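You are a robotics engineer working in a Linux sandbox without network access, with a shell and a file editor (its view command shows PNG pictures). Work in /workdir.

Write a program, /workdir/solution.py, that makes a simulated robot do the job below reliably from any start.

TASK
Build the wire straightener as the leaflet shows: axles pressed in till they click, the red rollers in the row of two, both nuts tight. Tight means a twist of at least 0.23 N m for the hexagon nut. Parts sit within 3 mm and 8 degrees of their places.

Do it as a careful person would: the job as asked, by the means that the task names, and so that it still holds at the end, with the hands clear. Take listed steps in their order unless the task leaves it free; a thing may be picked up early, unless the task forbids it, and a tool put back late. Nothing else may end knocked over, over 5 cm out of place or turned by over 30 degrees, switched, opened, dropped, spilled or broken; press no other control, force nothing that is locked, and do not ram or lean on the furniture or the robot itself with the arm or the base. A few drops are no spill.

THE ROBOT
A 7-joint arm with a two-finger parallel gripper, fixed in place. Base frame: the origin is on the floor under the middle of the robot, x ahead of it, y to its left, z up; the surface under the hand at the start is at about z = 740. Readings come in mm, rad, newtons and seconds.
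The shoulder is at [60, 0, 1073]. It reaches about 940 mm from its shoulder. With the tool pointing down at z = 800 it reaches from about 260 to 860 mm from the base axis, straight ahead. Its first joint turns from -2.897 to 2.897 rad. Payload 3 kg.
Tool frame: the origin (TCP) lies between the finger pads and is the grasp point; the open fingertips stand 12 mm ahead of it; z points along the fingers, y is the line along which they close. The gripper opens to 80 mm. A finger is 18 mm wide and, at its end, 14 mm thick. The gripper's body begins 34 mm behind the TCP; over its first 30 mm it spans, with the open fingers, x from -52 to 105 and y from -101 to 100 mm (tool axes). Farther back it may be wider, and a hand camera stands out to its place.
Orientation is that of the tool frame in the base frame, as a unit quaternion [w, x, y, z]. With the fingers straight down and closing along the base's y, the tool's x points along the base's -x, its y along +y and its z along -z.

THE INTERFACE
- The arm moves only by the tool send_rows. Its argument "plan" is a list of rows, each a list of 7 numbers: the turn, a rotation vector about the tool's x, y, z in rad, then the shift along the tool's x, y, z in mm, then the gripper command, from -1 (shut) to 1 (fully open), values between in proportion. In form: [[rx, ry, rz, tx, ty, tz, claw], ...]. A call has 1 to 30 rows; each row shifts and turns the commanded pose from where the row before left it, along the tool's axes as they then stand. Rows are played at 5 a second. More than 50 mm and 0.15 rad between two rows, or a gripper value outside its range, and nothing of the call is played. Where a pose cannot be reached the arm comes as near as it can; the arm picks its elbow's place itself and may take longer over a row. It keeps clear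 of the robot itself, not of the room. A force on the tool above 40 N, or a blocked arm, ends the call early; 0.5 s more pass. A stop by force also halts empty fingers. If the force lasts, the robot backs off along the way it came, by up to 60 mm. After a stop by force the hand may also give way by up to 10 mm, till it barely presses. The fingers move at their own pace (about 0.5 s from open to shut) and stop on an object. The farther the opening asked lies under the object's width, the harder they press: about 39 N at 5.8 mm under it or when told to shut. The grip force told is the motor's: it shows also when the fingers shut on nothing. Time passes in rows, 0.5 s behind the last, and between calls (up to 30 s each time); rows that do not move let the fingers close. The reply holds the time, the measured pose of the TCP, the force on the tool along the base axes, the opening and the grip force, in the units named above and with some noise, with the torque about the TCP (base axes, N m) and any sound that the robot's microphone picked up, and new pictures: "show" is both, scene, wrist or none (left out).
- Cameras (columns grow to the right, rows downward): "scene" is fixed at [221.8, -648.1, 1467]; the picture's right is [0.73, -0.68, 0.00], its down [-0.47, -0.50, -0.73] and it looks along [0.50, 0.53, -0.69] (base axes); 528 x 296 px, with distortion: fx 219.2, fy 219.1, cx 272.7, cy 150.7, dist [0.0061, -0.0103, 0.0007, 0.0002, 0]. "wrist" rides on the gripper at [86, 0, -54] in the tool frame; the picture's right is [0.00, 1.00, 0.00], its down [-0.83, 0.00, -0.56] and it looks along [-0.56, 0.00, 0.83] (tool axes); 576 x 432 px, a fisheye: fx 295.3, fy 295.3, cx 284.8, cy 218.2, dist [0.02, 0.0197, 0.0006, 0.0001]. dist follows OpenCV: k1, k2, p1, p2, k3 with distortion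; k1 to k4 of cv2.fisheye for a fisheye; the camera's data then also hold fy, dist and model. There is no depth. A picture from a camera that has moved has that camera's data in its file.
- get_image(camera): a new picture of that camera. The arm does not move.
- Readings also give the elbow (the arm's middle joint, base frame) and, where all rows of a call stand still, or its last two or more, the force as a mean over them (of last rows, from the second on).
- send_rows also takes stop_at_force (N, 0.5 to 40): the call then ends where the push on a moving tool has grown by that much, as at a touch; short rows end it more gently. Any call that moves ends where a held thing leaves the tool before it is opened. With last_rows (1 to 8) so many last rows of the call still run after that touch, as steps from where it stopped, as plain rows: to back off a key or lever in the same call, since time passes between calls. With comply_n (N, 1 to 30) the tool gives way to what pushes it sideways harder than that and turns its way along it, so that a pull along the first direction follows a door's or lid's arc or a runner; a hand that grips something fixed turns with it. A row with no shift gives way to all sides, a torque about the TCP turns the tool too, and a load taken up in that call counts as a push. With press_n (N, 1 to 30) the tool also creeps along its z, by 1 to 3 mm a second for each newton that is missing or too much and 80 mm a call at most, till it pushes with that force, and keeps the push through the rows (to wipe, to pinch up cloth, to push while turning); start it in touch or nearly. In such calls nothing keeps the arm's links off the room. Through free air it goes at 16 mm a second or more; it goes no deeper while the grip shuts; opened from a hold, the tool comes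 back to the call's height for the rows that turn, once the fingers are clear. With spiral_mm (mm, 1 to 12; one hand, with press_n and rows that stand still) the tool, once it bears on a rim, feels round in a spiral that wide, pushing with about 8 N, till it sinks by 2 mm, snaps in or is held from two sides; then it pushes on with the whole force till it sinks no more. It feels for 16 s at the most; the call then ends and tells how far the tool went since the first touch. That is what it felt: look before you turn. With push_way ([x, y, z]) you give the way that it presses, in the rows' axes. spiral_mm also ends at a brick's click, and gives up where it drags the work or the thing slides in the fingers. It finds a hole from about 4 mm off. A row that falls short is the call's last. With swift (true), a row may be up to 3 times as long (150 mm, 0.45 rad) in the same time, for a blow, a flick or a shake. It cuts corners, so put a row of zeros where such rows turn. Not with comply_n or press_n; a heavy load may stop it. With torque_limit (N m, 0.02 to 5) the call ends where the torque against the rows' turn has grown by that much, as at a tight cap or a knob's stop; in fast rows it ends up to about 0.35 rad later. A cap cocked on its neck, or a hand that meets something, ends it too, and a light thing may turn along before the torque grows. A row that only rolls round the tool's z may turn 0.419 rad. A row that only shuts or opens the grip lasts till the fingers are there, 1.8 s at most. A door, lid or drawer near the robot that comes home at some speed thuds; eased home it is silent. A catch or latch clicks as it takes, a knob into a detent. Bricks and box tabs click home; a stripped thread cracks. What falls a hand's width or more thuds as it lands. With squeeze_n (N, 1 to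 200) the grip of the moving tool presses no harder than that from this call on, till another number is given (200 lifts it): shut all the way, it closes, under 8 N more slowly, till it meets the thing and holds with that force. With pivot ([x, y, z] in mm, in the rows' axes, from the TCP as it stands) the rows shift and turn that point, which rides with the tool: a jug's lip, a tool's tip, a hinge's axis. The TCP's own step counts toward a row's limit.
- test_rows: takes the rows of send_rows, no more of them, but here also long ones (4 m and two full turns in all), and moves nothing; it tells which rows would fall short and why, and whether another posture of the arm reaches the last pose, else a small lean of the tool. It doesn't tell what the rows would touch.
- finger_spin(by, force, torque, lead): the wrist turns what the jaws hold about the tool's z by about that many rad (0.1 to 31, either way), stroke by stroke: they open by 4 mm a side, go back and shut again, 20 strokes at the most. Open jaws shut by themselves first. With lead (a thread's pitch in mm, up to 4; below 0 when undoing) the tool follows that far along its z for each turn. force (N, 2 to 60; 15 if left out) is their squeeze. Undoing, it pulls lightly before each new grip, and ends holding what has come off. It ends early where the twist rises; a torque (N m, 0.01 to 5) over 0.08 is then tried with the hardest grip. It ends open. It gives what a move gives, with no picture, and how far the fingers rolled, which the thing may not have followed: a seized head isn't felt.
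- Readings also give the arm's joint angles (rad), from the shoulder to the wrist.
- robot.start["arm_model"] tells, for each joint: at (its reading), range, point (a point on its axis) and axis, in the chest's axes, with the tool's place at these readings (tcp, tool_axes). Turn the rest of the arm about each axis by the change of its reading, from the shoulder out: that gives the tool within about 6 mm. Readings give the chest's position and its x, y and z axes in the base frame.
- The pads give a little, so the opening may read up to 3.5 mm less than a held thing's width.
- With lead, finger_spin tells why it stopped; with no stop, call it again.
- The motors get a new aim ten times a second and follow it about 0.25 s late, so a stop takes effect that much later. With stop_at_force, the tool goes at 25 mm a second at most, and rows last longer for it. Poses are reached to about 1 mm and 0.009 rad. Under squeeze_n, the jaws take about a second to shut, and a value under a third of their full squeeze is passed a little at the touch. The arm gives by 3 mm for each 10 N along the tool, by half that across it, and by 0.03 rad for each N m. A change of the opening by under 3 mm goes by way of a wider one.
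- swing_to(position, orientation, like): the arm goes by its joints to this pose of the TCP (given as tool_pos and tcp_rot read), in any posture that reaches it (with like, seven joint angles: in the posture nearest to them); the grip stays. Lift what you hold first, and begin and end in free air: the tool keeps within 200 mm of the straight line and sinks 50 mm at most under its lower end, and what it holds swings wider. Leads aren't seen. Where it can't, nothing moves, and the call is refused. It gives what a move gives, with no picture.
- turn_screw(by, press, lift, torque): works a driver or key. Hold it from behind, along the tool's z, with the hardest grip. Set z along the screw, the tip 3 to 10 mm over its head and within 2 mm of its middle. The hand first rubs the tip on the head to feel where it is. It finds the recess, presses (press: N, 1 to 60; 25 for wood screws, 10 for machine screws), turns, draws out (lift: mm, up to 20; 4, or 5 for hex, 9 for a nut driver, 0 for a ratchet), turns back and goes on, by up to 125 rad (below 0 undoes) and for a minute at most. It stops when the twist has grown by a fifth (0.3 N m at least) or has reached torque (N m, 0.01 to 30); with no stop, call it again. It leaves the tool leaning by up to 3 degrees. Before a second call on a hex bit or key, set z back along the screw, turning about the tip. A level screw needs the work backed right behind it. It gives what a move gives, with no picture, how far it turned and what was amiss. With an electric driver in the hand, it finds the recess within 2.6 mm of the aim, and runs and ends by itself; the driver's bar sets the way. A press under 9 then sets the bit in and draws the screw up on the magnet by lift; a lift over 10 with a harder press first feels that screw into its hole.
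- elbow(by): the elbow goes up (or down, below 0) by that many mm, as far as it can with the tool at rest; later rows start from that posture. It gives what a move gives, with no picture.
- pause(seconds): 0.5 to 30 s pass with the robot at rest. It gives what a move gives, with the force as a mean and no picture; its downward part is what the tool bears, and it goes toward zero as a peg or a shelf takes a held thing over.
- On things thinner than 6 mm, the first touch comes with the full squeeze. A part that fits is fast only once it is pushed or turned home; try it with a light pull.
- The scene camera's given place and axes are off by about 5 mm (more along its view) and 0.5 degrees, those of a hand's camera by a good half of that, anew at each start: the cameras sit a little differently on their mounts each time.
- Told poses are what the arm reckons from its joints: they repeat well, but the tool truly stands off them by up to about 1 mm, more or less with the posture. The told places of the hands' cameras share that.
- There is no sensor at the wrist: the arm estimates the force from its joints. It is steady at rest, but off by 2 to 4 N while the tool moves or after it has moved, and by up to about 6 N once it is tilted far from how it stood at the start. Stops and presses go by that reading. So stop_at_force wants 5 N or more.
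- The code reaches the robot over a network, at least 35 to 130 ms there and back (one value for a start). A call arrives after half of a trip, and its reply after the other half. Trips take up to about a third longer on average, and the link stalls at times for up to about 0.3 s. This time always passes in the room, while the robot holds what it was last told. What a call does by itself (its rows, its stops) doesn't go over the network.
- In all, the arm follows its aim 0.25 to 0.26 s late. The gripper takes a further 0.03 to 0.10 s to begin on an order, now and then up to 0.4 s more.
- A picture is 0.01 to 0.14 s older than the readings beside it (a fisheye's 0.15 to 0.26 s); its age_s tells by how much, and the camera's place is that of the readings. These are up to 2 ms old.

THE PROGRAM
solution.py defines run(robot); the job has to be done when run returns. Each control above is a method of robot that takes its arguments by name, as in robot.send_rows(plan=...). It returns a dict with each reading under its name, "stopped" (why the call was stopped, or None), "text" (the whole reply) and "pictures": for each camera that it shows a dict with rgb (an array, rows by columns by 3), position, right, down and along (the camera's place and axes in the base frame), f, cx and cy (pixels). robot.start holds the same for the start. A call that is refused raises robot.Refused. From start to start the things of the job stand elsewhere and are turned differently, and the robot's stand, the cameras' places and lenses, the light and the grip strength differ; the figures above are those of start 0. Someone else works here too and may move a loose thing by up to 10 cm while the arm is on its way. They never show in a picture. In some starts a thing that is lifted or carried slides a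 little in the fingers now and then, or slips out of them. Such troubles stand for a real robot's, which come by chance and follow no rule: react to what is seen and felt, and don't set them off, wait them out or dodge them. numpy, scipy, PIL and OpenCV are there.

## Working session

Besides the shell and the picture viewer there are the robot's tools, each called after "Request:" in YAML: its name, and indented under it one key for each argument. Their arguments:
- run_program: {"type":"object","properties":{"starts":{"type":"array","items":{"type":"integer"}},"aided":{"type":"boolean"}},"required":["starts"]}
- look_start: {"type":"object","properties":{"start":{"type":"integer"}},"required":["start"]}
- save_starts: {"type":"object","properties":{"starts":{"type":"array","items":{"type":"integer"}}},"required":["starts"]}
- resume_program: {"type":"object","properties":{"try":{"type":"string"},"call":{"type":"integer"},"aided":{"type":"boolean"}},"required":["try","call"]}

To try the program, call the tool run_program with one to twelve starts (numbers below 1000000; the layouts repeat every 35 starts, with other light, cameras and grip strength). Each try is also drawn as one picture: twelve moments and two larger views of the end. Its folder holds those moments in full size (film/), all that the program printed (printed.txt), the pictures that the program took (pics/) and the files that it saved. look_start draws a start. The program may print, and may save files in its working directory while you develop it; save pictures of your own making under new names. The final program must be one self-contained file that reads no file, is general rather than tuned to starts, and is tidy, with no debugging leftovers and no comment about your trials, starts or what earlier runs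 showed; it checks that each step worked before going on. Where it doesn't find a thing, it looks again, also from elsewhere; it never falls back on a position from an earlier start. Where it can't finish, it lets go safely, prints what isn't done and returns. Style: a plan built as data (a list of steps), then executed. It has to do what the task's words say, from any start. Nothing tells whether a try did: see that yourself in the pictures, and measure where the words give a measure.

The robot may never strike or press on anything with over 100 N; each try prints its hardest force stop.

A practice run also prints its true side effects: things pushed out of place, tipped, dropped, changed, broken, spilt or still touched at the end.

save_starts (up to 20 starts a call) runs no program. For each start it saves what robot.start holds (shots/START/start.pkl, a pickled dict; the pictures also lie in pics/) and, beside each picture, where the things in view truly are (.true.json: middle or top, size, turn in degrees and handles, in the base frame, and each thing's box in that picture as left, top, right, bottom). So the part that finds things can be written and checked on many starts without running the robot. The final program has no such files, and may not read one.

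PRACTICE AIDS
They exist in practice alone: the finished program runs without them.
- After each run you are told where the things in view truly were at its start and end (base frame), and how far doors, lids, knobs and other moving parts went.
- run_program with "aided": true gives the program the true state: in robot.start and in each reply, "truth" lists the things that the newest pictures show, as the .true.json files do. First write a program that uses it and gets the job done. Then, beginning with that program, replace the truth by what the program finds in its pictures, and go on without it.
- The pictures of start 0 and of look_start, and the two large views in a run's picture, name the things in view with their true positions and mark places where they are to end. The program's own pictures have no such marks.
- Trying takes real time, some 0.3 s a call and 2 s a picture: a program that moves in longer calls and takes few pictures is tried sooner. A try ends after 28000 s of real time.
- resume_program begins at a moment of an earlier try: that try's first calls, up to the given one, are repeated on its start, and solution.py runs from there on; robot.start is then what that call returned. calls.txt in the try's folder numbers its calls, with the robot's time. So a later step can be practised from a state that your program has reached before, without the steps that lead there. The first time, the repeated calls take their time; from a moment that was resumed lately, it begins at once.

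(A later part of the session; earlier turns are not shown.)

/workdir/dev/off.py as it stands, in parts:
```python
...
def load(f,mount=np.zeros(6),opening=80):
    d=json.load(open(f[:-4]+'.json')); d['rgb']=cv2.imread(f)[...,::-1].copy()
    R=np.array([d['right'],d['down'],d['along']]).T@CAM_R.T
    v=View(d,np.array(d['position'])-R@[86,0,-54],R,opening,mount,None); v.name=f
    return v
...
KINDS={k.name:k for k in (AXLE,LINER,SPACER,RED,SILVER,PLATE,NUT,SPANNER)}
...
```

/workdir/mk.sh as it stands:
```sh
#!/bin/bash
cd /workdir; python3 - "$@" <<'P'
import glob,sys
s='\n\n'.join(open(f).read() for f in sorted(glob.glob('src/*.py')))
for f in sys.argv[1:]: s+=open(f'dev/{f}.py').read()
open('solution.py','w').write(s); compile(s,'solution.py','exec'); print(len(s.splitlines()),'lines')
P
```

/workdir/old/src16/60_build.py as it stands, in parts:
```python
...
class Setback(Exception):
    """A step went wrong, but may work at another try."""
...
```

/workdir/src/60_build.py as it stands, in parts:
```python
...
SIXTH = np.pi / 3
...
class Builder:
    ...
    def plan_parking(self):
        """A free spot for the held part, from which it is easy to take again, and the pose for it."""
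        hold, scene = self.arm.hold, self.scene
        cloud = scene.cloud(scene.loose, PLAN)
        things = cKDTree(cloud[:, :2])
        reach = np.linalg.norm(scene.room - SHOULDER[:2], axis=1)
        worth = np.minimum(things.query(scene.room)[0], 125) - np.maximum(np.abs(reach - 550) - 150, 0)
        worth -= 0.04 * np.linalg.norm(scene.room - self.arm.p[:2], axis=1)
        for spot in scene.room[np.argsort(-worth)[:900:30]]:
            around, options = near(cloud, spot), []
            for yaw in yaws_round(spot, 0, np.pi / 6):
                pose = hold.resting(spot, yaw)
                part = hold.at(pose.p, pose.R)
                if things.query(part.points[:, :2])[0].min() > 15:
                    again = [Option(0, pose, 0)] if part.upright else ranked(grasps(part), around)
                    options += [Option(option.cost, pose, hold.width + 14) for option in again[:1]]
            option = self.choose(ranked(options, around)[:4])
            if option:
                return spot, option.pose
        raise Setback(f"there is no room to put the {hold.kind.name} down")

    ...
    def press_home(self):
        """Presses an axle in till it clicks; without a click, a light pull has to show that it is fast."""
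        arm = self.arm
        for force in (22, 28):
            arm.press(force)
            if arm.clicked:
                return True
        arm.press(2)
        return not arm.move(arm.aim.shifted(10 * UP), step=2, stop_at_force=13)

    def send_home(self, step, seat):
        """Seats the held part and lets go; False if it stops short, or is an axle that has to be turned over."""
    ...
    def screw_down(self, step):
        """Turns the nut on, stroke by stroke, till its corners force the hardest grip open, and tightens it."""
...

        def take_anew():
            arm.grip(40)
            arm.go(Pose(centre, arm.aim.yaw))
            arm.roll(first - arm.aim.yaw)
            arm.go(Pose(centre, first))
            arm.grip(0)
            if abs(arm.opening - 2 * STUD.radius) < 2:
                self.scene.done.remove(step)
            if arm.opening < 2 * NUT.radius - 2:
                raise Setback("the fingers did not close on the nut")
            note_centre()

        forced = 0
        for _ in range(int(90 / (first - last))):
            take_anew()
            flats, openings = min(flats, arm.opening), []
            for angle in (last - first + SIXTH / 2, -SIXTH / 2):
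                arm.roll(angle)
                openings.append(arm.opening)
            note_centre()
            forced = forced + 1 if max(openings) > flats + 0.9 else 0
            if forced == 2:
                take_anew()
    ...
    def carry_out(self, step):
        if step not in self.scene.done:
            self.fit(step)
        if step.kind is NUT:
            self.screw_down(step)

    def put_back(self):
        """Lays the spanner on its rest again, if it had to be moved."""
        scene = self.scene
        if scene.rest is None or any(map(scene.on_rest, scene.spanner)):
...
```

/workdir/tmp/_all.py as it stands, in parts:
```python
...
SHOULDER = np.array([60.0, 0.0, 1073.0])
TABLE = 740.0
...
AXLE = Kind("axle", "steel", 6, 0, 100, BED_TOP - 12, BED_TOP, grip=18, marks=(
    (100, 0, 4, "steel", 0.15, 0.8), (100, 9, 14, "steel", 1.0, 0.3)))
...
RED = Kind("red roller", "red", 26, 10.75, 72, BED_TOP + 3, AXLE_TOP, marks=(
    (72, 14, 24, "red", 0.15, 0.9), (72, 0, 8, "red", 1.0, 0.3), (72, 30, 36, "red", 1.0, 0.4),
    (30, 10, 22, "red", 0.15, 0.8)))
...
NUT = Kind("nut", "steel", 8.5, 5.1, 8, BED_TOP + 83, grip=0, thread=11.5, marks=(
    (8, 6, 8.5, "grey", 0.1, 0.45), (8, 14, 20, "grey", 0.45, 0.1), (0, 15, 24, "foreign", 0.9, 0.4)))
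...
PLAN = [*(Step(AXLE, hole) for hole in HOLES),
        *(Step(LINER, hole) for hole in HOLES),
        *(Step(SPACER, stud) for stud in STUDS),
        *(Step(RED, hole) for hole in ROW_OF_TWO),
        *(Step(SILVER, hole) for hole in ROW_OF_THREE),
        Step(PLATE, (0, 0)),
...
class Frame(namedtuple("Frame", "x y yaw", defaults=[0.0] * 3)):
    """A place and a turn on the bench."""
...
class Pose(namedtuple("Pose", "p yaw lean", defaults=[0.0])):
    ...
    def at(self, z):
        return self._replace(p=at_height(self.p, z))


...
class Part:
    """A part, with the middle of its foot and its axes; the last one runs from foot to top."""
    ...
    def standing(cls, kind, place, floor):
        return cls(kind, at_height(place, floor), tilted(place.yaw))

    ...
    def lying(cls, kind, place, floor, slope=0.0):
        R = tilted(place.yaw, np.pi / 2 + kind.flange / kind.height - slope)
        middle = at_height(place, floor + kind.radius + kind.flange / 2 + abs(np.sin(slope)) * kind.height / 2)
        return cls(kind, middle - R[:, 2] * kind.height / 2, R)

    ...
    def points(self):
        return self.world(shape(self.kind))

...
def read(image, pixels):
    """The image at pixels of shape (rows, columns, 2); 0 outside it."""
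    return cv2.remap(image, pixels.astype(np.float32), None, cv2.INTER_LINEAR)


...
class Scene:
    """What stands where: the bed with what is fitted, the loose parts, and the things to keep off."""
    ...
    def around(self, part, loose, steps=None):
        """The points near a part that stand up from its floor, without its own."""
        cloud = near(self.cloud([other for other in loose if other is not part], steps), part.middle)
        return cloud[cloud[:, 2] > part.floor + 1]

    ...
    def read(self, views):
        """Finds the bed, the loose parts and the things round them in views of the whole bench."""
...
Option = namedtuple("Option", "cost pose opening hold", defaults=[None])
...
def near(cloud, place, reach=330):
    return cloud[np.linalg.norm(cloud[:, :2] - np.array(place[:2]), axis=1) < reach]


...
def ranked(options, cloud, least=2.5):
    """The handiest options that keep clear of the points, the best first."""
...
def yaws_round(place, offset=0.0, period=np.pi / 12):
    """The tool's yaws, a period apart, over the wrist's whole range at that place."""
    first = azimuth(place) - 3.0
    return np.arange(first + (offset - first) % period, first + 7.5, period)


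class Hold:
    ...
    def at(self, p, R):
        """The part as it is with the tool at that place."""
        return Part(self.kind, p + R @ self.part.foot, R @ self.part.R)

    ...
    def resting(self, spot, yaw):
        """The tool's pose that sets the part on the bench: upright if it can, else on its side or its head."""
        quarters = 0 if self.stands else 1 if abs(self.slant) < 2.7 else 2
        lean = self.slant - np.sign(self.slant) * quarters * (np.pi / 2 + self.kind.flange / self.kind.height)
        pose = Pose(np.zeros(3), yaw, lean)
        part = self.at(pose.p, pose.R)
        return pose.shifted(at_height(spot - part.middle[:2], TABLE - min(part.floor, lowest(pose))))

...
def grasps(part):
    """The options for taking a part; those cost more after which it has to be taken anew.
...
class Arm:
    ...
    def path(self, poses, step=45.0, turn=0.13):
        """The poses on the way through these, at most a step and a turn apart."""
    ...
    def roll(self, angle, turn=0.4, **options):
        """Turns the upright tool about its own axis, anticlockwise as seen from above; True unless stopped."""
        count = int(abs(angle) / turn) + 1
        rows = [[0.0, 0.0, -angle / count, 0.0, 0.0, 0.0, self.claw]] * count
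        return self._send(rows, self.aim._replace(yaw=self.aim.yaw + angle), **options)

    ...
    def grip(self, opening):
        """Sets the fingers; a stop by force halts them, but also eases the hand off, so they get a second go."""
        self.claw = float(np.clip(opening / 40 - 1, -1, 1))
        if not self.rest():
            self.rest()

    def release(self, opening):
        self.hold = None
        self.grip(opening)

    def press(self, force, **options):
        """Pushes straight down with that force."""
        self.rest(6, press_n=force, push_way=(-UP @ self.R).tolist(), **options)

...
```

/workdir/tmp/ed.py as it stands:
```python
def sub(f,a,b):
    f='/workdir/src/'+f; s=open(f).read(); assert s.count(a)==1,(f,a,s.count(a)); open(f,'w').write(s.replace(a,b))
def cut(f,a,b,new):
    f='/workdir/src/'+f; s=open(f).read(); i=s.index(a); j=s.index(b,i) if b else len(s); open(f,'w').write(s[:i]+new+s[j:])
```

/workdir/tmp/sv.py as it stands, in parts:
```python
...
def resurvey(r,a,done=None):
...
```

```bash
cd /workdir; n=$(grep -n "plan_parking" runs/035_start71/log.txt | sed -n 3p | cut -d: -f1); sed -n "$((n-6)),$((n+16))p" runs/035_start71/log.txt | cut -c1-250; grep -n "^read" runs/035_start71/log.txt | sed -n 6,7p | cut -c1-1200; sed -n 1,60p src/45_hand.py; cat src/40_scene.py | sed -n 1,75p
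```

```text
  #270 t434.3 grip<approach<close_on n1  p[717.8, 230.5, 899.9] F[0.5, 0.0, 0.5] Mz0.0 o70.4 g0.1 q3-0.3 q7-0.1 
  #271 t435.7 approach<close_on<pick n4  p[717.3, 230.7, 838.2] F[0.3, 0.3, 0.7] Mz0.05 o70.4 g0.1 q3-0.3 q7-0.1 
  #272 t438.0 close_on<pick<fit n5 {'stop_at_force': 9} p[717.9, 230.6, 795.4] F[1.9, -0.2, 1.0] Mz0.0 o70.4 g0.1 q3-0.3 q7-0.1 
  #273 t439.5 grip<close_on<pick n1  p[717.8, 230.5, 795.5] F[1.7, -0.7, 1.5] Mz-0.01 o51.8 g45.5 q3-0.3 q7-0.1 
pick [ red roller@(717.8,230.7,0.0) [6.78 Pose([718.0, 230.8, 796.0],0.26,0.00) 70.00 Hold(red roller,[0.0, 0.0, 56.0],-0.000)]] -> True Hold(red roller,[-0.09, 0.0, 55.5],-0.000) 
  #274 t441.5 rise<park<fit n7  p[717.5, 231.2, 936.7] F[2.1, -0.1, -4.7] Mz-0.01 o51.8 g44.4 q3-0.3 q7-0.0 
plan_parking [] -> [[678.04, -15.25] Pose([677.9, -15.2, 795.5],-0.00,-0.00)]  
  #276 t444.8 travel<look<park n13  p[677.0, -15.6, 937.3] F[0.7, -1.0, -5.0] Mz0.02 o51.8 g44.8 q3-0.5 q7-0.2 
  #277 t445.7 raise_elbow<look<park n0 {'by': 150} p[677.2, -15.2, 937.5] F[1.1, -0.4, -4.4] Mz0.05 o51.8 g44.7 q3-0.5 q7-0.2 out of reach, approached as far as the arm can: row 1
  #278 t446.4 raise_elbow<look<park n1  p[677.2, -15.2, 937.3] F[1.4, -0.2, -4.0] Mz0.09 o51.8 g45.1 q3-0.5 q7-0.2 
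  #279 t447.2 look<look<park n1  p[677.2, -15.2, 937.4] F[1.1, 0.0, -3.8] Mz0.07 o51.8 g45.3 q3-0.5 q7-0.2 
fit_held [V279 red roller@(677.3,-15.2,0.2)z882] -> [red roller@(676.8,-14.9,0.2)z881 0.82]  
  #280 t449.3 set_down<park<fit n7  p[679.7, -15.4, 811.2] F[1.0, 1.0, -2.9] Mz-0.09 o51.8 g45.1 q3-0.4 q7-0.3 
  #281 t451.4 set_down<park<fit n7 {'stop_at_force': 6} p[679.3, -15.0, 796.5] F[0.0, 1.0, -0.9] Mz-0.05 o51.8 g45.1 q3-0.4 q7-0.3 stopped in row 7: the force on the tool changed by as much as was asked; the commanded pose now lies on the row's line,
  #282 t452.4 grip<release<set_down n1  p[679.4, -15.1, 796.7] F[1.5, 0.0, 0.6] Mz-0.06 o67.8 g0.0 q3-0.4 q7-0.3 
  #283 t454.0 rise<set_down<park n5  p[679.2, -14.9, 919.6] F[1.6, 0.2, -1.3] Mz-0.03 o67.8 g0.2 q3-0.4 q7-0.2 
park [] -> None  
plan_grasp [ [axle@(678.4,201.6,74.1)ax0.000]] -> [axle@(678.4,201.6,74.1)ax0.000 [41.96 Pose([684.5, 222.8, 755.8],-1.85,-0.50) 30.00 Hold(axle,[-58.49, -0.0, 43.11],1.071)]]  
  #285 t458.2 travel<look<inspect n16  p[754.0, 269.7, 928.5] F[1.4, 0.9, 0.6] Mz-0.08 o67.8 g0.1 q3-0.8 q7+2.1 out of reach, approached as far as the arm can: row 15 (row 15: joint 7 at its end (1 is at the shoulder); short by 15.0 mm and 0.087 rad)
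  #286 t459.1 raise_elbow<look<inspect n0 {'by': 150} p[754.0, 269.4, 928.6] F[1.3, 0.0, 0.3] Mz-0.08 o67.8 g0.0 q3-0.8 q7+2.1 out of reach, approached as far as the arm can: row 1
  #287 t459.9 raise_elbow<look<inspect n1  p[754.0, 269.4, 928.6] F[1.1, 0.0, 0.0] Mz-0.05 o67.8 g0.1 q3-0.8 q7+2.1 
  #288 t460.8 look<look<inspect n1  p[753.7, 269.6, 928.4] F[0.3, 0.3, -0.7] Mz0.08 o67.8 g0.0 q3-0.8 q7+2.1 
  #289 t461.9 inspect<pick<fit n2  p[706.2, 299.3, 900.7] F[0.8, -0.6, 0.6] Mz-0.03 o67.8 g0.0 q3-1.1 q7+2.1 
734:read [ [V388 V390 V392 V396 V398 V400 V402 V404 V406 V408]] -> None [top plate@(307.0,337.8,141.3) red roller@(678.0,-13.2,0.0) red roller@(730.0,108.8,0.0) silver roller@(590.0,350.8,0.0) silver roller@(552.0,250.8,0.0) silver roller@(630.0,190.8,0.0) bronze liner@(110.0,676.8,0.0) bronze liner@(174.0,462.8,0.0) bronze liner@(292.0,752.8,0.0) bronze liner@(200.0,522.8,0.0) bronze liner@(110.0,560.8,0.0) spacer tube@(90.0,752.8,0.0) spacer tube@(194.0,608.8,0.0) spanner@(504.9,108.8,128.3)z754 nut@(-25.5,633.2,17.4) nut@(182.0,344.4,24.6) axle@(667.1,343.8,119.5)ax0.000](405.1,479.7,309.3) cpu26.1
810:read [ [V428 V430 V432 V436 V438 V440 V442 V446 V448 V450]] -> None [top plate@(307.0,337.8,141.3) red roller@(678.0,-13.2,0.0) red roller@(732.0,108.8,0.0) silver roller@(590.0,350.8,0.0) silver roller@(632.0,190.8,0.0) silver roller@(552.0,250.8,0.0) bronze liner@(110.0,676.8,0.0) bronze liner@(176.0,462.8,0.0) bronze liner@(198.0,522.8,0.0) bronze liner@(110.0,560.8,0.0) bronze liner@(294.0,754.8,0.0) spacer tube@(90.0,752.8,0.0) spacer tube@(194.0,608.8,0.0) spanner@(505.1,108.9,128.6)z754 nut@(-25.5,633.3,7.6) nut@(181.9,344.7,19.8) axle@(606.5,449.1,128.4)ax0.000](405.1,479.8,309.3) cpu24.0
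# Planning grasps

LEANS = np.linspace(-0.6, 0.6, 13)
UPPER_ARM, FOREARM, WRIST_RADIUS = 326.6, 392.8, 60.0
Option = namedtuple("Option", "cost pose opening hold", defaults=[None])


def hand_boxes(opening):
    """The hand as boxes that run back along the tool: x from, x to, |y| from, |y| to, z of the front."""
    pad = opening / 2
    return np.array([[-9.3, 9.3, pad, pad + 15, 12], [-10.5, 10.5, pad, pad + 20, -6],
                     [-11, 11, pad, pad + 27, -22], [-23, 23, 0, 102, -35], [-33, 33, 0, 102, -60],
                     [-53, 0, 0, 18, -47], [75, 115, 0, 16, -50], [0, 115, 0, 25, -85],
                     [-55, 55, 0, 95, -112], [-75, 75, 0, 100, -200]])


def wrist(pose):
    """Points along the axis of the arm's wrist, which stands off the tool's axis towards the base."""
    along = pose.R[:, 2]
    back = pose.p - 207 * along
    inwards = heading(azimuth(SHOULDER - back))
    inwards = inwards - along * (inwards @ along)
    inwards /= np.linalg.norm(inwards)
    return back + 88 * inwards + np.outer([-60, 0, 60], np.cross(along, inwards))


def clearance(pose, opening, cloud):
    """The least gap between the hand and the points."""
    x, y, z = ((cloud - pose.p) @ pose.R).T
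    boxes = hand_boxes(opening)[:, :, None]
    dx = np.maximum(np.maximum(boxes[:, 0] - x, x - boxes[:, 1]), 0)
    dy = np.maximum(np.maximum(boxes[:, 2] - np.abs(y), np.abs(y) - boxes[:, 3]), 0)
    dz = np.maximum(z - boxes[:, 4], 0)
    return min(np.sqrt((dx ** 2 + dy ** 2 + dz ** 2).min(initial=1e4)),
               cdist(cloud, wrist(pose)).min(initial=1e3) - WRIST_RADIUS)


def lowest(pose):
    """The height of the hand's lowest corner; all but the fingers get a margin."""
    boxes = hand_boxes(0)
    heights = boxes[:, :2] * pose.R[2, 0] + boxes[:, 4:] * pose.R[2, 2]
    heights[3:] -= 3
    return pose.p[2] + heights.min()


def near(cloud, place, reach=330):
    return cloud[np.linalg.norm(cloud[:, :2] - np.array(place[:2]), axis=1) < reach]


def wrist_bend(pose):
    """The angle of the arm's sixth joint, from the triangle of upper arm and forearm."""
    line = wrist(pose)[1] - SHOULDER
    span = np.linalg.norm(line)
    corner = np.arccos(min((FOREARM ** 2 + span ** 2 - UPPER_ARM ** 2) / (2 * FOREARM * span), 1))
    return 1.36 - corner + np.arcsin(line[2] / span) - np.arcsin(pose.R[:, 2] @ heading(azimuth(line)))


def strain(pose):
    """How awkward the pose is for the arm: stretched, cramped or twisted."""
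    back = pose.p - 210 * pose.R[:, 2]
class Scene:
    """What stands where: the bed with what is fitted, the loose parts, and the things to keep off."""

    def __init__(self):
        self.bed = None
        self.done = []
        self.loose = []
        self.doubted = []
        self.fixtures = np.zeros((0, 3))
        self.room = np.zeros((0, 2))
        self.centre = None
        self.bare = None
        self.rest = None

    def wanted(self, kind):
        return sum(step.kind is kind for step in PLAN[len(self.done):])

    @property
    def spanner(self):
        """The spanner as a list of one part, which is empty while it is not to be seen."""
        return [part for part in self.loose if part.kind is SPANNER]

    def on_rest(self, part):
        return self.rest is not None and apart(part.middle, self.rest) < 12

    def seated(self, step):
        return Part.standing(step.kind, self.bed.shifted(step.seat), step.kind.seat)

    def assembly(self, steps):
        return [self.seated(step) for step in [*(Step(STUD, stud) for stud in STUDS), *steps]]

    def cloud(self, loose, steps=None):
        """Points on everything that the hand could touch, with these parts loose and these fitted."""
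        parts = loose + self.assembly(self.done if steps is None else steps)
        bed = pillars(self.bed.world(grid(BED_SIZE), 0), BED_TOP)
        return np.vstack([self.fixtures, bed, *(part.points for part in parts)])

    def around(self, part, loose, steps=None):
        """The points near a part that stand up from its floor, without its own."""
        cloud = near(self.cloud([other for other in loose if other is not part], steps), part.middle)
        return cloud[cloud[:, 2] > part.floor + 1]

    def shut_in(self, part):
        """Whether the build will have put the part out of the hand's reach when its turn comes."""
        turn = max((k for k, step in enumerate(PLAN) if step.kind is part.kind), default=0)
        return not ranked(grasps(part), self.around(part, [], PLAN[:turn]), least=7)

    @property
    def known(self):
        return self.assembly(self.done) + [part for part in self.loose if not self.in_doubt(part)]

    def in_doubt(self, part):
        return sum(other.kind is part.kind and other.upright == part.upright
                   and apart(other.middle, part.middle) < 10 for other in self.doubted)

    def missing(self, kind):
        return self.wanted(kind) - sum(part.kind is kind and not self.in_doubt(part) for part in self.loose)

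    def follow_bed(self, views, spans=(5, 3, 2)):
        """Corrects the bed's place; False unless the views show it about where it was."""
        views = [view.without(self.assembly(self.done) + self.loose) for view in views]
        bed, support = fit_bed(views, self.bed, HOLES[len(self.done):], spans)
        if support > 0.4:
            self.bed = bed
        return support > 0.4

    def find_bed(self, views):
        if not self.follow_bed(views):
            ground = Map(views, self.bed, 320, 4.0)
            close = np.linalg.norm(ground.places - self.bed[:2], axis=-1) < 140
            bed, _ = ground.slab(ground.share("blue", BED_TOP), BED_SIZE, close)
            self.bed = bed._replace(yaw=self.bed.yaw + wrap(bed.yaw - self.bed.yaw, np.pi))
            self.follow_bed(views, (12, 8, 4, 2))

    def read(self, views):
```

```bash
cd /workdir; cat dev/off.py | head -50; ls runs/035_start71 | head; cat tmp/sv.py; grep -n "class Part" -A62 src/15_geometry.py
```

```text
import glob, json, sys, os, time, pickle
import numpy as np, cv2
_src=''.join(open(f).read()+'\n\n' for f in sorted(glob.glob('/workdir/src/*.py')))
open('/workdir/tmp/_all.py','w').write(_src)
exec(compile(_src,'/workdir/tmp/_all.py','exec'),globals())
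np.set_printoptions(precision=2,suppress=True,linewidth=160)
CAM_R=np.array([[0,1,0],[-.829,0,-.559],[-.559,0,.829]]).T
def load(f,mount=np.zeros(6),opening=80):
    d=json.load(open(f[:-4]+'.json')); d['rgb']=cv2.imread(f)[...,::-1].copy()
    R=np.array([d['right'],d['down'],d['along']]).T@CAM_R.T
    v=View(d,np.array(d['position'])-R@[86,0,-54],R,opening,mount,None); v.name=f
    return v
def views_of(run,mount=np.zeros(6)):
    return [load(f,mount) for f in sorted(glob.glob(f'/workdir/runs/{run}/pics/*_wrist.png'))]
def truth(s):
    s%=35;T={}
    for c in ('scene','wrist'):
        for t in json.load(open(f'/workdir/shots/{s}/pics/000_{c}.true.json'))['things']: T[(t['name'],*t['centre'])]=t
    return list(T.values())
def save(name,ims,cols=2,scale=1):
    ims=[np.clip(i,0,255).astype(np.uint8) for i in ims]
    ims=[np.dstack([i]*3) if i.ndim==2 else i for i in ims]
    h=max(i.shape[0] for i in ims);w=max(i.shape[1] for i in ims)
    ims=[cv2.copyMakeBorder(i,0,h-i.shape[0]+2,0,w-i.shape[1]+2,0) for i in ims]
    while len(ims)%cols: ims.append(ims[0]*0)
    im=np.vstack([np.hstack(ims[i:i+cols]) for i in range(0,len(ims),cols)])
    if scale!=1: im=cv2.resize(im,None,fx=scale,fy=scale,interpolation=cv2.INTER_CUBIC if scale>1 else cv2.INTER_AREA)
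    cv2.imwrite(name,im[...,::-1])
KINDS={k.name:k for k in (AXLE,LINER,SPACER,RED,SILVER,PLATE,NUT,SPANNER)}
def looks(run):
    return {d['n']:d for d in pickle.load(open(f'/workdir/runs/{run}/looks.pkl','rb'))}
_BE={}
def V(run,n,L={}):
    if run not in L: L[run]=looks(run)
    d=L[run][n]; f=sorted(glob.glob(f'/workdir/runs/{run}/pics/*_wrist.png'),key=lambda s:int(os.path.basename(s).split('_')[0]))[1+list(L[run]).index(n)]
    j=json.load(open(f[:-4]+'.json')); j['rgb']=cv2.imread(f)[...,::-1].copy()
    m=d['mount'] if np.any(d['mount']) else list(L[run].values())[-1]['mount']
    n0=list(L[run])[0]
    if n!=n0 and run not in _BE: V(run,n0)
    v=View(j,d['p'],d['R'],d['opening'],m,_BE.get(run)); v.d=d; v.n=n
    _BE.setdefault(run,v.bench)
    return v
def draw(view,outline=(),centre=None,half=60,sc=3,col=(0,255,0),label=None,gain=1.0):
    """crop round a 3D point (or whole picture), with outline dots"""
    if centre is None: o=np.zeros(2); size=(576,432)
    else: o=np.round(view.project(np.array(centre,float)))-half; size=(2*half,2*half)
    A=np.array([[sc,0,(-o[0]+.5)*sc-.5],[0,sc,(-o[1]+.5)*sc-.5]])
    im=np.clip(cv2.warpAffine(view.rgb,A,(int(size[0]*sc),int(size[1]*sc)),flags=cv2.INTER_CUBIC)*gain,0,255).astype(np.uint8)
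    for l,*_ in outline:
        for p in view.project(l): cv2.circle(im,tuple(np.round(A@[*p,1]).astype(int).tolist()),1 if sc>2 else 0,col,-1)
calls.txt
film
film.png
log.txt
looks.pkl
pics
printed.txt
solution.py
# sv.py run first_call_of_survey [done]  -> re-read a survey offline
exec(open('/workdir/tmp/t9.py').read().split("if __name__")[0])
_nl=Scene._note_likeliest
def nl(s,views,guesses,least):
    R=sorted([(locate(views,p,s.known),sc) for p,sc in guesses if s.missing(p.kind)>0],key=lambda r:-r[0].support**2*r[1])
    if R: print('   ',R[0][0].found.kind.name,least,' '.join(f"{'S' if f.found.upright else 'L'}({f.found.middle[0]:.0f},{f.found.middle[1]:.0f},{f.found.floor:.0f}){sc:.2f}*{f.support:.2f}" for f,sc in R[:7]))
    _nl(s,views,guesses,least)
Scene._note_likeliest=nl
def resurvey(r,a,done=None):
    L=looks(r); ns=[n for n in L if n>=a][:10]; Vs=[V(r,n) for n in ns]; d=L[ns[0]]
    n0=[n for n in L if L[n]['bed']][:10]
    sc=Scene(); sc.bed=Frame(*L[n0[0]]['bed']); sc.read([V(r,n) for n in n0])
    sc.loose=[part_of(t) for t in d.get('parts',[])]; sc.bed=Frame(*d['bed'])
    sc.done=PLAN[:d['done'] if done is None else done]
    t0=time.time(); sc.read(Vs)
    print(r,a,len(sc.done),round(time.time()-t0,1),'missing',{k.name:sc.missing(k) for k in KINDS.values() if sc.missing(k)})
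    return sc,Vs
if __name__=='__main__':
    ims=[]
    for a in sys.argv[1:]:
        q=a.split(':'); sc,Vs=resurvey(q[0],*map(int,q[1:])); ims.append(show(sc,Vs))
    save('tmp/a.png',ims,min(2,len(ims)))
103:class Part:
104-    """A part, with the middle of its foot and its axes; the last one runs from foot to top."""
105-    kind: Kind
106-    foot: np.ndarray
107-    R: np.ndarray
108-
109-    @classmethod
110-    def standing(cls, kind, place, floor):
111-        return cls(kind, at_height(place, floor), tilted(place.yaw))
112-
113-    @classmethod
114-    def lying(cls, kind, place, floor, slope=0.0):
115-        R = tilted(place.yaw, np.pi / 2 + kind.flange / kind.height - slope)
116-        middle = at_height(place, floor + kind.radius + kind.flange / 2 + abs(np.sin(slope)) * kind.height / 2)
117-        return cls(kind, middle - R[:, 2] * kind.height / 2, R)
118-
119-    @property
120-    def axis(self):
121-        return self.R[:, 2]
122-
123-    @property
124-    def upright(self):
125-        return abs(self.axis[2]) > 0.9
126-
127-    @property
128-    def inverted(self):
129-        return self.axis[2] < -0.9
130-
131-    @property
132-    def middle(self):
133-        return self.foot + self.axis * self.kind.height / 2
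134-
135-    @property
136-    def place(self):
137-        return Frame(*self.middle[:2], azimuth(self.R[:, 0] if self.upright else self.axis))
138-
139-    @property
140-    def points(self):
141-        return self.world(shape(self.kind))
142-
143-    @property
144-    def floor(self):
145-        return self.points[:, 2].min()
146-
147-    def world(self, local):
148-        return self.foot + local @ self.R.T
149-
150-    def moved(self, shift, turn, pivot):
151-        R = Rotation.from_rotvec(turn).as_matrix()
152-        return Part(self.kind, pivot + shift + R @ (self.foot - pivot), R @ self.R)
153-
154-    def reversed(self):
155-        return Part(self.kind, self.foot + self.axis * self.kind.height, self.R * [-1, 1, -1])
```

```bash
cd /workdir; n=$(grep -n "plan_parking \[\] -> \[\[630.04" runs/035_start71/log.txt | sed -n 2p | cut -d: -f1); sed -n "$((n-6)),$((n+2))p" runs/035_start71/log.txt | cut -c1-250
cat > tmp/pk.py <<'P'
exec(open('/workdir/tmp/sv.py').read().split("if __name__=='__main__':\n    ims")[0])
Scene._note_likeliest=_nl
sc,Vs=resurvey('035_start71',543)
pickle.dump(dict(bed=tuple(sc.bed),done=len(sc.done),fix=sc.fixtures,room=sc.room,loose=[(p.kind.name,p.foot,p.R) for p in sc.loose]),open('tmp/sc71.pkl','wb'))
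print([(p.kind.name,p.middle) for p in sc.loose])
P
time python3 tmp/pk.py
```

```text
  #590 t1081.0 grip<approach<close_on n1  p[641.3, 428.4, 899.9] F[-0.2, -0.5, 0.3] Mz0.1 o30.0 g0.0 q3-0.0 q7-0.4 
  #591 t1083.0 approach<close_on<pick n7  p[640.5, 430.8, 778.5] F[0.6, -1.0, -0.3] Mz0.05 o30.0 g0.0 q3-0.0 q7-0.4 
  #592 t1084.6 close_on<pick<fit n3 {'stop_at_force': 9} p[639.7, 430.8, 753.3] F[0.2, 0.6, 0.0] Mz0.05 o30.0 g0.2 q3-0.0 q7-0.4 
  #593 t1085.6 grip<close_on<pick n1  p[639.7, 430.8, 753.2] F[-0.7, 0.0, -0.3] Mz0.08 o10.8 g45.1 q3-0.0 q7-0.4 
pick [ axle@(628.7,412.1,59.7)ax0.000 [107.28 Pose([641.5, 428.6, 752.8],1.05,0.00) 30.00 Hold(axle,[72.0, -0.0, 6.8],-1.571)]] -> True Hold(axle,[71.67, 0.0, 7.2],-1.571) 
  #594 t1088.2 rise<park<fit n10  p[638.6, 430.6, 966.9] F[0.5, 0.1, -1.7] Mz0.08 o10.8 g45.0 q3-0.0 q7-0.4 
plan_parking [] -> [[630.04, 408.75] Pose([640.9, 427.5, 753.2],1.05,-0.00)]  cpu12.9
  #596 t1102.2 travel<look<park n2  p[641.0, 428.3, 966.3] F[-0.2, 1.4, -1.4] Mz0.2 o10.8 g45.5 q3-0.0 q7-0.4 
  #597 t1102.9 look<look<park n1  p[641.0, 428.3, 966.4] F[-0.1, 1.7, -1.4] Mz0.2 o10.8 g45.3 q3-0.0 q7-0.4 
035_start71 543 4 25.0 missing {'spanner': -1}
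[('top plate', array([307.04, 337.75, 754.  ])), ('red roller', array([678.04, -13.25, 776.  ])), ('red roller', array([730.04, 108.75, 776.  ])), ('silver roller', array([686.04, 312.75, 776.  ])), ('silver roller', array([552.04, 250.75, 776.  ])), ('silver roller', array([632.04, 190.75, 776.  ])), ('bronze liner', array([110.04, 676.75, 778.  ])), ('bronze liner', array([174.04, 462.75, 778.  ])), ('bronze liner', array([292.04, 752.75, 778.  ])), ('bronze liner', array([200.04, 522.75, 778.  ])), ('bronze liner', array([110.04, 560.75, 778.  ])), ('spacer tube', array([ 90.04, 752.75, 778.5 ])), ('spacer tube', array([192.04, 608.75, 778.5 ])), ('spanner', array([504.72, 108.67, 758.  ])), ('nut', array([-25.32, 633.31, 744.  ])), ('nut', array([181.81, 344.39, 744.  ])), ('axle', array([593.62, 397.69, 746.  ]))]
real	0m37.605s
user	0m37.758s
sys	0m1.387s
```

```bash
cd /workdir; cat > tmp/pk2.py <<'P'
exec(open('/workdir/dev/off.py').read())
d=pickle.load(open('tmp/sc71.pkl','rb'))
sc=Scene(); sc.bed=Frame(*d['bed']); sc.done=PLAN[:d['done']]; sc.fixtures=d['fix']; sc.room=d['room']
sc.loose=[Part(KINDS[k],f,R) for k,f,R in d['loose'] if k!='axle']
ax=Part.lying(AXLE,Frame(630,409,np.radians(60)),TABLE)
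ops=ranked(grasps(ax),sc.around(ax,sc.loose))
for o in ops[:3]: print(round(o.cost,1),o.pose,o.hold.slant,o.hold.stands)
hold=ops[0].hold; P=ops[0].pose.p
cloud=sc.cloud(sc.loose,PLAN); things=cKDTree(cloud[:,:2])
reach=np.linalg.norm(sc.room-SHOULDER[:2],axis=1)
worth=np.minimum(things.query(sc.room)[0],125)-np.maximum(np.abs(reach-550)-150,0)
worth-=0.04*np.linalg.norm(sc.room-P[:2],axis=1)
for spot in sc.room[np.argsort(-worth)[:900:30]][:12]:
    t0=time.time(); around,options=near(cloud,spot),[]
    for yaw in yaws_round(spot,0,np.pi/6):
        pose=hold.resting(spot,yaw); part=hold.at(pose.p,pose.R)
        if things.query(part.points[:,:2])[0].min()>15:
            again=ranked(grasps(part),around)
            options+=[Option(o.cost,pose,hold.width+14) for o in again[:1]]
    print(spot,round(things.query(spot)[0]),[round(o.cost) for o in options],'->',[(round(o.cost),round(o.pose.yaw,1)) for o in ranked(options,around)[:4]],round(time.time()-t0,1),flush=True)
P
time python3 tmp/pk2.py
```

```text
107.3 Pose(p=array([641.  , 428.05, 752.8 ]), yaw=np.float64(1.0471975511965979), lean=np.float64(0.0)) -1.5707963267948968 False
111.0 Pose(p=array([641.  , 428.05, 753.87]), yaw=np.float64(1.0471975511965979), lean=np.float64(0.125)) -1.4457963267948968 False
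111.3 Pose(p=array([645.  , 434.98, 752.8 ]), yaw=np.float64(1.0471975511965979), lean=np.float64(0.0)) -1.5707963267948968 False
[630.04 408.75] 85 [116, 136, 114, 119, 122, 143, 107, 121, 118, 119, 110, 147, 116, 136] -> [(115, np.float64(1.0)), (121, np.float64(3.1)), (128, np.float64(-1.0)), (137, np.float64(2.6))] 31.3
[606.04 360.75] 67 [133, 164, 115, 172, 123, 137, 53, 159, 115, 162, 127, 135, 133, 164] -> [(152, np.float64(2.1))] 35.0
[558.04 488.75] 65 [226, 151, 146, 155, 226] -> [] 54.4
[590.04 328.75] 61 [261, 126, 236, 140, 137, 181, 112, 156, 140, 138, 261] -> [(125, np.float64(2.1))] 22.0
[574.04 352.75] 57 [71, 135, 143, 142] -> [] 18.3
[654.04 408.75] 73 [111, 121, 124, 258, 201, 132, 107, 121, 124, 178, 121, 153, 111, 121] -> [(115, np.float64(1.0))] 17.3
[534.04 520.75] 58 [] -> [] 31.5
[614.04 336.75] 50 [142, 236, 140, 143, 62, 156, 116, 143, 142, 236] -> [(136, np.float64(2.1))] 17.7
[654.04  72.75] 58 [131, 149, 136, 132, 149, 81, 131] -> [] 1.9
[614.04 320.75] 47 [231, 202, 151, 122, 231] -> [] 13.7
[ 30.04 576.75] 66 [112, 107, 105, 104, 55, 58, 36, 27, 25, 24, 23, 41, 112, 107] -> [(33, np.float64(3.7)), (50, np.float64(4.2)), (53, np.float64(2.1))] 2.0
[726.04 184.75] 50 [158, 149, 157, 78, 138, 237, 158] -> [] 2.8
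real	4m8.844s
user	2m22.491s
sys	1m46.456s
```

```bash
cd /workdir; cp -r src old/src_035b; python3 - <<'P'
import sys; sys.path.insert(0,'tmp')
from ed import *
f='src/60_build.py'
s=open(f).read()
def rep(a,b):
    global s
    assert s.count(a)==1,a
    s=s.replace(a,b)
rep('''        """A free spot for the held part, from which it is easy to take again, and the pose for it."""''',
    '''        """A free spot for the held part, if possible one from which it can be stood up, and the pose for it."""''')
rep('''        for spot in scene.room[np.argsort(-worth)[:900:30]]:
''','''        for any_hold, spot in product((False, True), scene.room[np.argsort(-worth)[:900:30]]):
''')
rep('''                    again = [Option(0, pose, 0)] if part.upright else ranked(grasps(part), around)
''','''                    ways = (way for way in grasps(part) if any_hold or way.hold.stands)
                    again = [Option(0, pose, 0)] if part.upright else ranked(ways, around)
''')
rep('''                take_anew()
                return self.tighten()
        raise Setback("the nut does not get tight")

    def tighten(self):
        """Feels for the nut's flats and slowly twists on from them, bearing down; more often with a weak grip."""
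        arm = self.arm
        felt = []
        for _ in range(15):
            arm.roll(-SIXTH / 15)
            felt.append((arm.opening, arm.aim))
        _, square = min(felt, key=lambda entry: entry[0])
        twists''','''                take_anew()
                square = self.feel_flats()
                if square:
                    return self.tighten(square)
                arm.roll(SIXTH / 2)
                forced = 0
        raise Setback("the nut does not get tight")

    def feel_flats(self):
        """The pose in which the fingers lie on the nut's flats; None if the nut still turns along with them."""
        arm = self.arm
        openings, poses = [], []
        for _ in range(15):
            arm.roll(-SIXTH / 15)
            openings.append(arm.opening)
            poses.append(arm.aim)
        return poses[np.argmin(openings)] if np.ptp(openings) > 1 else None

    def tighten(self, square):
        """Slowly twists on from the nut's flats, bearing down; more often with a weak grip."""
        arm = self.arm
        twists''')
rep('''            arm.press(2)
        arm.release(40)

''','''            arm.press(2)

''')
rep('''        if step.kind is NUT:
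            self.screw_down(step)
''','''        if step.kind is NUT:
            try:
                self.screw_down(step)
            finally:
                self.arm.release(40)
''')
open(f,'w').write(s)
P
diff old/src_035b/60_build.py src/60_build.py; ./mk.sh; awk 'length>120' src/*; grep -n "class Pose" -A6 src/*.py; grep -n "^Pose\|import" src/*.py
cat > tmp/pk3.py <<'P'
exec(open('/workdir/dev/off.py').read())
from types import SimpleNamespace as NS
d=pickle.load(open('tmp/sc71.pkl','rb'))
sc=Scene(); sc.bed=Frame(*d['bed']); sc.done=PLAN[:d['done']]; sc.fixtures=d['fix']; sc.room=d['room']
sc.loose=[Part(KINDS[k],f,R) for k,f,R in d['loose'] if k!='axle']
b=Builder.__new__(Builder); b.scene=sc
for ax in (Part.standing(RED,Frame(630,409,0),TABLE),Part.lying(AXLE,Frame(630,409,np.radians(60)),TABLE)):
    o=ranked(grasps(ax),sc.around(ax,sc.loose))[0]
    b.arm=NS(hold=o.hold,p=o.pose.p,reaches=lambda *a:True)
    t0=time.time(); print(b.plan_parking(),time.time()-t0,flush=True)
P
time OMP_NUM_THREADS=1 OPENBLAS_NUM_THREADS=1 python3 tmp/pk3.py
```

```text
236c236
<         """A free spot for the held part, from which it is easy to take again, and the pose for it."""
---
>         """A free spot for the held part, if possible one from which it can be stood up, and the pose for it."""
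243c243
<         for spot in scene.room[np.argsort(-worth)[:900:30]]:
---
>         for any_hold, spot in product((False, True), scene.room[np.argsort(-worth)[:900:30]]):
249c249,250
<                     again = [Option(0, pose, 0)] if part.upright else ranked(grasps(part), around)
---
>                     ways = (way for way in grasps(part) if any_hold or way.hold.stands)
>                     again = [Option(0, pose, 0)] if part.upright else ranked(ways, around)
420c421,425
<                 return self.tighten()
---
>                 square = self.feel_flats()
>                 if square:
>                     return self.tighten(square)
>                 arm.roll(SIXTH / 2)
>                 forced = 0
423,424c428,429
<     def tighten(self):
<         """Feels for the nut's flats and slowly twists on from them, bearing down; more often with a weak grip."""
---
>     def feel_flats(self):
>         """The pose in which the fingers lie on the nut's flats; None if the nut still turns along with them."""
426c431
<         felt = []
---
>         openings, poses = [], []
429,430c434,440
<             felt.append((arm.opening, arm.aim))
<         _, square = min(felt, key=lambda entry: entry[0])
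---
>             openings.append(arm.opening)
>             poses.append(arm.aim)
>         return poses[np.argmin(openings)] if np.ptp(openings) > 1 else None
> 
>     def tighten(self, square):
>         """Slowly twists on from the nut's flats, bearing down; more often with a weak grip."""
>         arm = self.arm
439d448
<         arm.release(40)
472c481,484
<             self.screw_down(step)
---
>             try:
>                 self.screw_down(step)
>             finally:
>                 self.arm.release(40)
1793 lines
src/15_geometry.py:76:class Pose(namedtuple("Pose", "p yaw lean", defaults=[0.0])):
src/15_geometry.py-77-    """The tool, fingers down, camera behind the heading yaw; a lean above 0 raises the camera."""
src/15_geometry.py-78-
src/15_geometry.py-79-    @property
src/15_geometry.py-80-    def R(self):
src/15_geometry.py-81-        return tilted(self.yaw, self.lean + np.pi)
src/15_geometry.py-82-
src/10_core.py:2:from collections import namedtuple
src/10_core.py:3:from contextlib import suppress
src/10_core.py:4:from copy import copy
src/10_core.py:5:from dataclasses import dataclass
src/10_core.py:6:from functools import lru_cache, partial
src/10_core.py:7:from itertools import islice, product
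src/10_core.py:9:import cv2
src/10_core.py:10:import numpy as np
src/10_core.py:11:from scipy import ndimage
src/10_core.py:12:from scipy.optimize import least_squares, minimize
src/10_core.py:13:from scipy.spatial import cKDTree
src/10_core.py:14:from scipy.spatial.distance import cdist
src/10_core.py:15:from scipy.spatial.transform import Rotation
(array([630.04, 408.75]), Pose(p=array([630.04, 408.75, 796.  ]), yaw=np.float64(0.5235987755982983), lean=np.float64(-1.2246467991473532e-16))) 0.07013964653015137
(array([ 30.04, 576.75]), Pose(p=array([ 10.98, 565.75, 752.8 ]), yaw=np.float64(3.6651914291880923), lean=np.float64(-2.220446049250313e-16))) 37.41189122200012
real	0m38.482s
user	0m24.209s
sys	0m14.250s
```

```bash
cd /workdir; python3 -m pyflakes solution.py 2>&1 | head; grep -n -i "hook\|inject\|pickle\|open(\|truth\|_spy\|trial\|start [0-9]\|debug\|TODO" solution.py; grep -n "print(" solution.py; python3 - <<'P'
import re,ast
s=open('solution.py').read()
t=ast.parse(s)
names=set()
for n in ast.walk(t):
    if isinstance(n,(ast.FunctionDef,ast.ClassDef)): names.add(n.name)
    if isinstance(n,(ast.Import,ast.ImportFrom)): names|={(a.asname or a.name) for a in n.names}
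for n in t.body:
    if isinstance(n,ast.Assign):
        for x in ast.walk(n.targets[0]):
            if isinstance(x,ast.Name): names.add(x.id)
print('unused',[n for n in names if len(re.findall(r'\b'+n+r'\b',s))<2])
ns={}; exec(s,ns)
from types import SimpleNamespace as NS
import numpy as np
B=ns['Builder']; b=B.__new__(B)
for vary in (0,1):
    arm=NS(aim=ns['Pose'](np.zeros(3),0.0),opening=0)
    def roll(a):
        arm.aim=arm.aim._replace(yaw=arm.aim.yaw+a); arm.opening=18.5*(np.cos((arm.aim.yaw+1)%(np.pi/3)-np.pi/6) if vary else 1)
    arm.roll=roll; b.arm=arm; r=b.feel_flats(); print(r,bool(r))
P
sed -n 1,90p solution.py; cp -r src old/src_036; cp solution.py old/solution_036.py
```

```text
python3.13: No module named pyflakes
406:        def misses(trial):
409:                points = np.vstack([line for line, _ in outline(guess + scale @ trial, view)])
411:            return np.concatenate(parts + [0.5 * trial])
476:        trial = moved(values)
477:        eye = (view.p - trial.foot) @ trial.R
481:        return [(trial.world(line), colour) for line, colour in lines]
530:        def trial(values):
534:        result = minimize(lambda values: -contrast(views, trial(values)), start, method="Nelder-Mead",
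536:        return Fit(trial(result.x), -result.fun - 0.15 * len(slope))
1769:                print(f"Setback: {setback}")
1780:            print(f"The hand could not withdraw: {setback}")
1790:            print("Not done: the spanner is not back on its rest")
1792:        print(f"Not done: {step.kind.name} at {step.seat} on the bed")
unused []
None False
Pose(p=array([0., 0., 0.]), yaw=-0.9773843811168245, lean=0.0) True
"""Builds the wire straightener in the leaflet's order. Lengths are in mm, angles in rad."""
from collections import namedtuple
from contextlib import suppress
from copy import copy
from dataclasses import dataclass
from functools import lru_cache, partial
from itertools import islice, product

import cv2
import numpy as np
from scipy import ndimage
from scipy.optimize import least_squares, minimize
from scipy.spatial import cKDTree
from scipy.spatial.distance import cdist
from scipy.spatial.transform import Rotation

UP = np.array([0.0, 0.0, 1.0])
SHOULDER = np.array([60.0, 0.0, 1073.0])
TABLE = 740.0
BED_TOP = TABLE + 18
RACK_FLOOR = TABLE + 4
RACK_TOP = TABLE + 30
REST_TOP = TABLE + 14
AXLE_TOP = TABLE + 106
STUD_TOP = TABLE + 120
BED_SIZE = np.array([296.0, 120.0])
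PLATE_SIZE = np.array([288.0, 86.0])
HANDLE_SIZE = np.array([60.0, 16.0])
RACK_SIZE = np.array([210.0, 42.0])
SPANNER_SIZE = np.array([215.0, 32.0])
REST_SIZE = np.array([92.0, 34.0])
ROW_OF_THREE = [(-80, 29), (0, 29), (80, 29)]
ROW_OF_TWO = [(-40, -29), (40, -29)]
HOLES = ROW_OF_THREE + ROW_OF_TWO
STUDS = [(-128, 0), (128, 0)]


@dataclass(frozen=True)
class Kind:
    """A sort of part. Its foot passes the height mouth on the way down to the height seat.

    The fingers take it grip mm under its top. Each mark is a ring by which it is known from
    above: height over the foot, inner and outer radius, material, the share of that material
    which rules the part out and the share which confirms it.
    """
    name: str
    colour: str
    radius: float
    bore: float
    height: float
    seat: float
    mouth: float = STUD_TOP
    grip: float = 16.0
    flange: float = 0.0
    thread: float = 0.0
    marks: tuple = ()


STUD = Kind("stud", "steel", 5, 0, 102, BED_TOP)
AXLE = Kind("axle", "steel", 6, 0, 100, BED_TOP - 12, BED_TOP, grip=18, marks=(
    (100, 0, 4, "steel", 0.15, 0.8), (100, 9, 14, "steel", 1.0, 0.3)))
LINER = Kind("bronze liner", "bronze", 10, 6.3, 76, BED_TOP, AXLE_TOP, flange=6, marks=(
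    (3, 6, 13, "bronze", 0.15, 0.9), (3, 21, 27, "bronze", 0.9, 0.3), (40, 0, 8, "bronze", 0.15, 0.9),
    (70, 0, 8, "bronze", 0.15, 0.7), (76, 15, 20, "bronze", 1.0, 0.4)))
SPACER = Kind("spacer tube", "black", 12, 5.5, 77, BED_TOP, grip=7, marks=(
    (5, 0, 9, "black", 0.15, 0.8), (5, 17, 22, "black", 0.9, 0.3), (40, 0, 9, "black", 0.15, 0.8),
    (77, 0, 4, "black", 0.15, 0.9), (77, 17, 22, "black", 0.9, 0.3)))
RED = Kind("red roller", "red", 26, 10.75, 72, BED_TOP + 3, AXLE_TOP, marks=(
    (72, 14, 24, "red", 0.15, 0.9), (72, 0, 8, "red", 1.0, 0.3), (72, 30, 36, "red", 1.0, 0.4),
    (30, 10, 22, "red", 0.15, 0.8)))
SILVER = Kind("silver roller", "steel", 26, 10.75, 72, BED_TOP + 3, AXLE_TOP, marks=(
    (72, 14, 24, "steel", 0.15, 0.9), (72, 0, 8, "black", 0.1, 0.7), (72, 30, 36, "steel", 1.0, 0.4)))
PLATE = Kind("top plate", "steel", 8, 0, 28, BED_TOP + 77, grip=8)
NUT = Kind("nut", "steel", 8.5, 5.1, 8, BED_TOP + 83, grip=0, thread=11.5, marks=(
    (8, 6, 8.5, "grey", 0.1, 0.45), (8, 14, 20, "grey", 0.45, 0.1), (0, 15, 24, "foreign", 0.9, 0.4)))
SPANNER = Kind("spanner", "steel", 8.3, 9.2, 8, REST_TOP, grip=0)
ROUND = (RED, SILVER, LINER, SPACER, AXLE)
FLAT = (PLATE, SPANNER)

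Step = namedtuple("Step", "kind seat")
PLAN = [*(Step(AXLE, hole) for hole in HOLES),
        *(Step(LINER, hole) for hole in HOLES),
        *(Step(SPACER, stud) for stud in STUDS),
        *(Step(RED, hole) for hole in ROW_OF_TWO),
        *(Step(SILVER, hole) for hole in ROW_OF_THREE),
        Step(PLATE, (0, 0)),
        *(Step(NUT, stud) for stud in STUDS)]


# Geometry
```

```bash
cd /workdir; grep -c -w candidate src/30_fit.py; sed -i 's/\btrial\b/candidate/g' src/30_fit.py; awk 'length>120' src/*; ./mk.sh; grep -n -w "trial\|candidate" solution.py; python3 -c "exec(open('solution.py').read())"; rm -rf old/src_036; cp -r src old/src_036; cp solution.py old/solution_036.py; md5sum solution.py
```

```text
0
1793 lines
406:        def misses(candidate):
409:                points = np.vstack([line for line, _ in outline(guess + scale @ candidate, view)])
411:            return np.concatenate(parts + [0.5 * candidate])
476:        candidate = moved(values)
477:        eye = (view.p - candidate.foot) @ candidate.R
481:        return [(candidate.world(line), colour) for line, colour in lines]
530:        def candidate(values):
534:        result = minimize(lambda values: -contrast(views, candidate(values)), start, method="Nelder-Mead",
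536:        return Fit(candidate(result.x), -result.fun - 0.15 * len(slope))
755adc8900ab90ede53e0c1e915a4dae  solution.py
```

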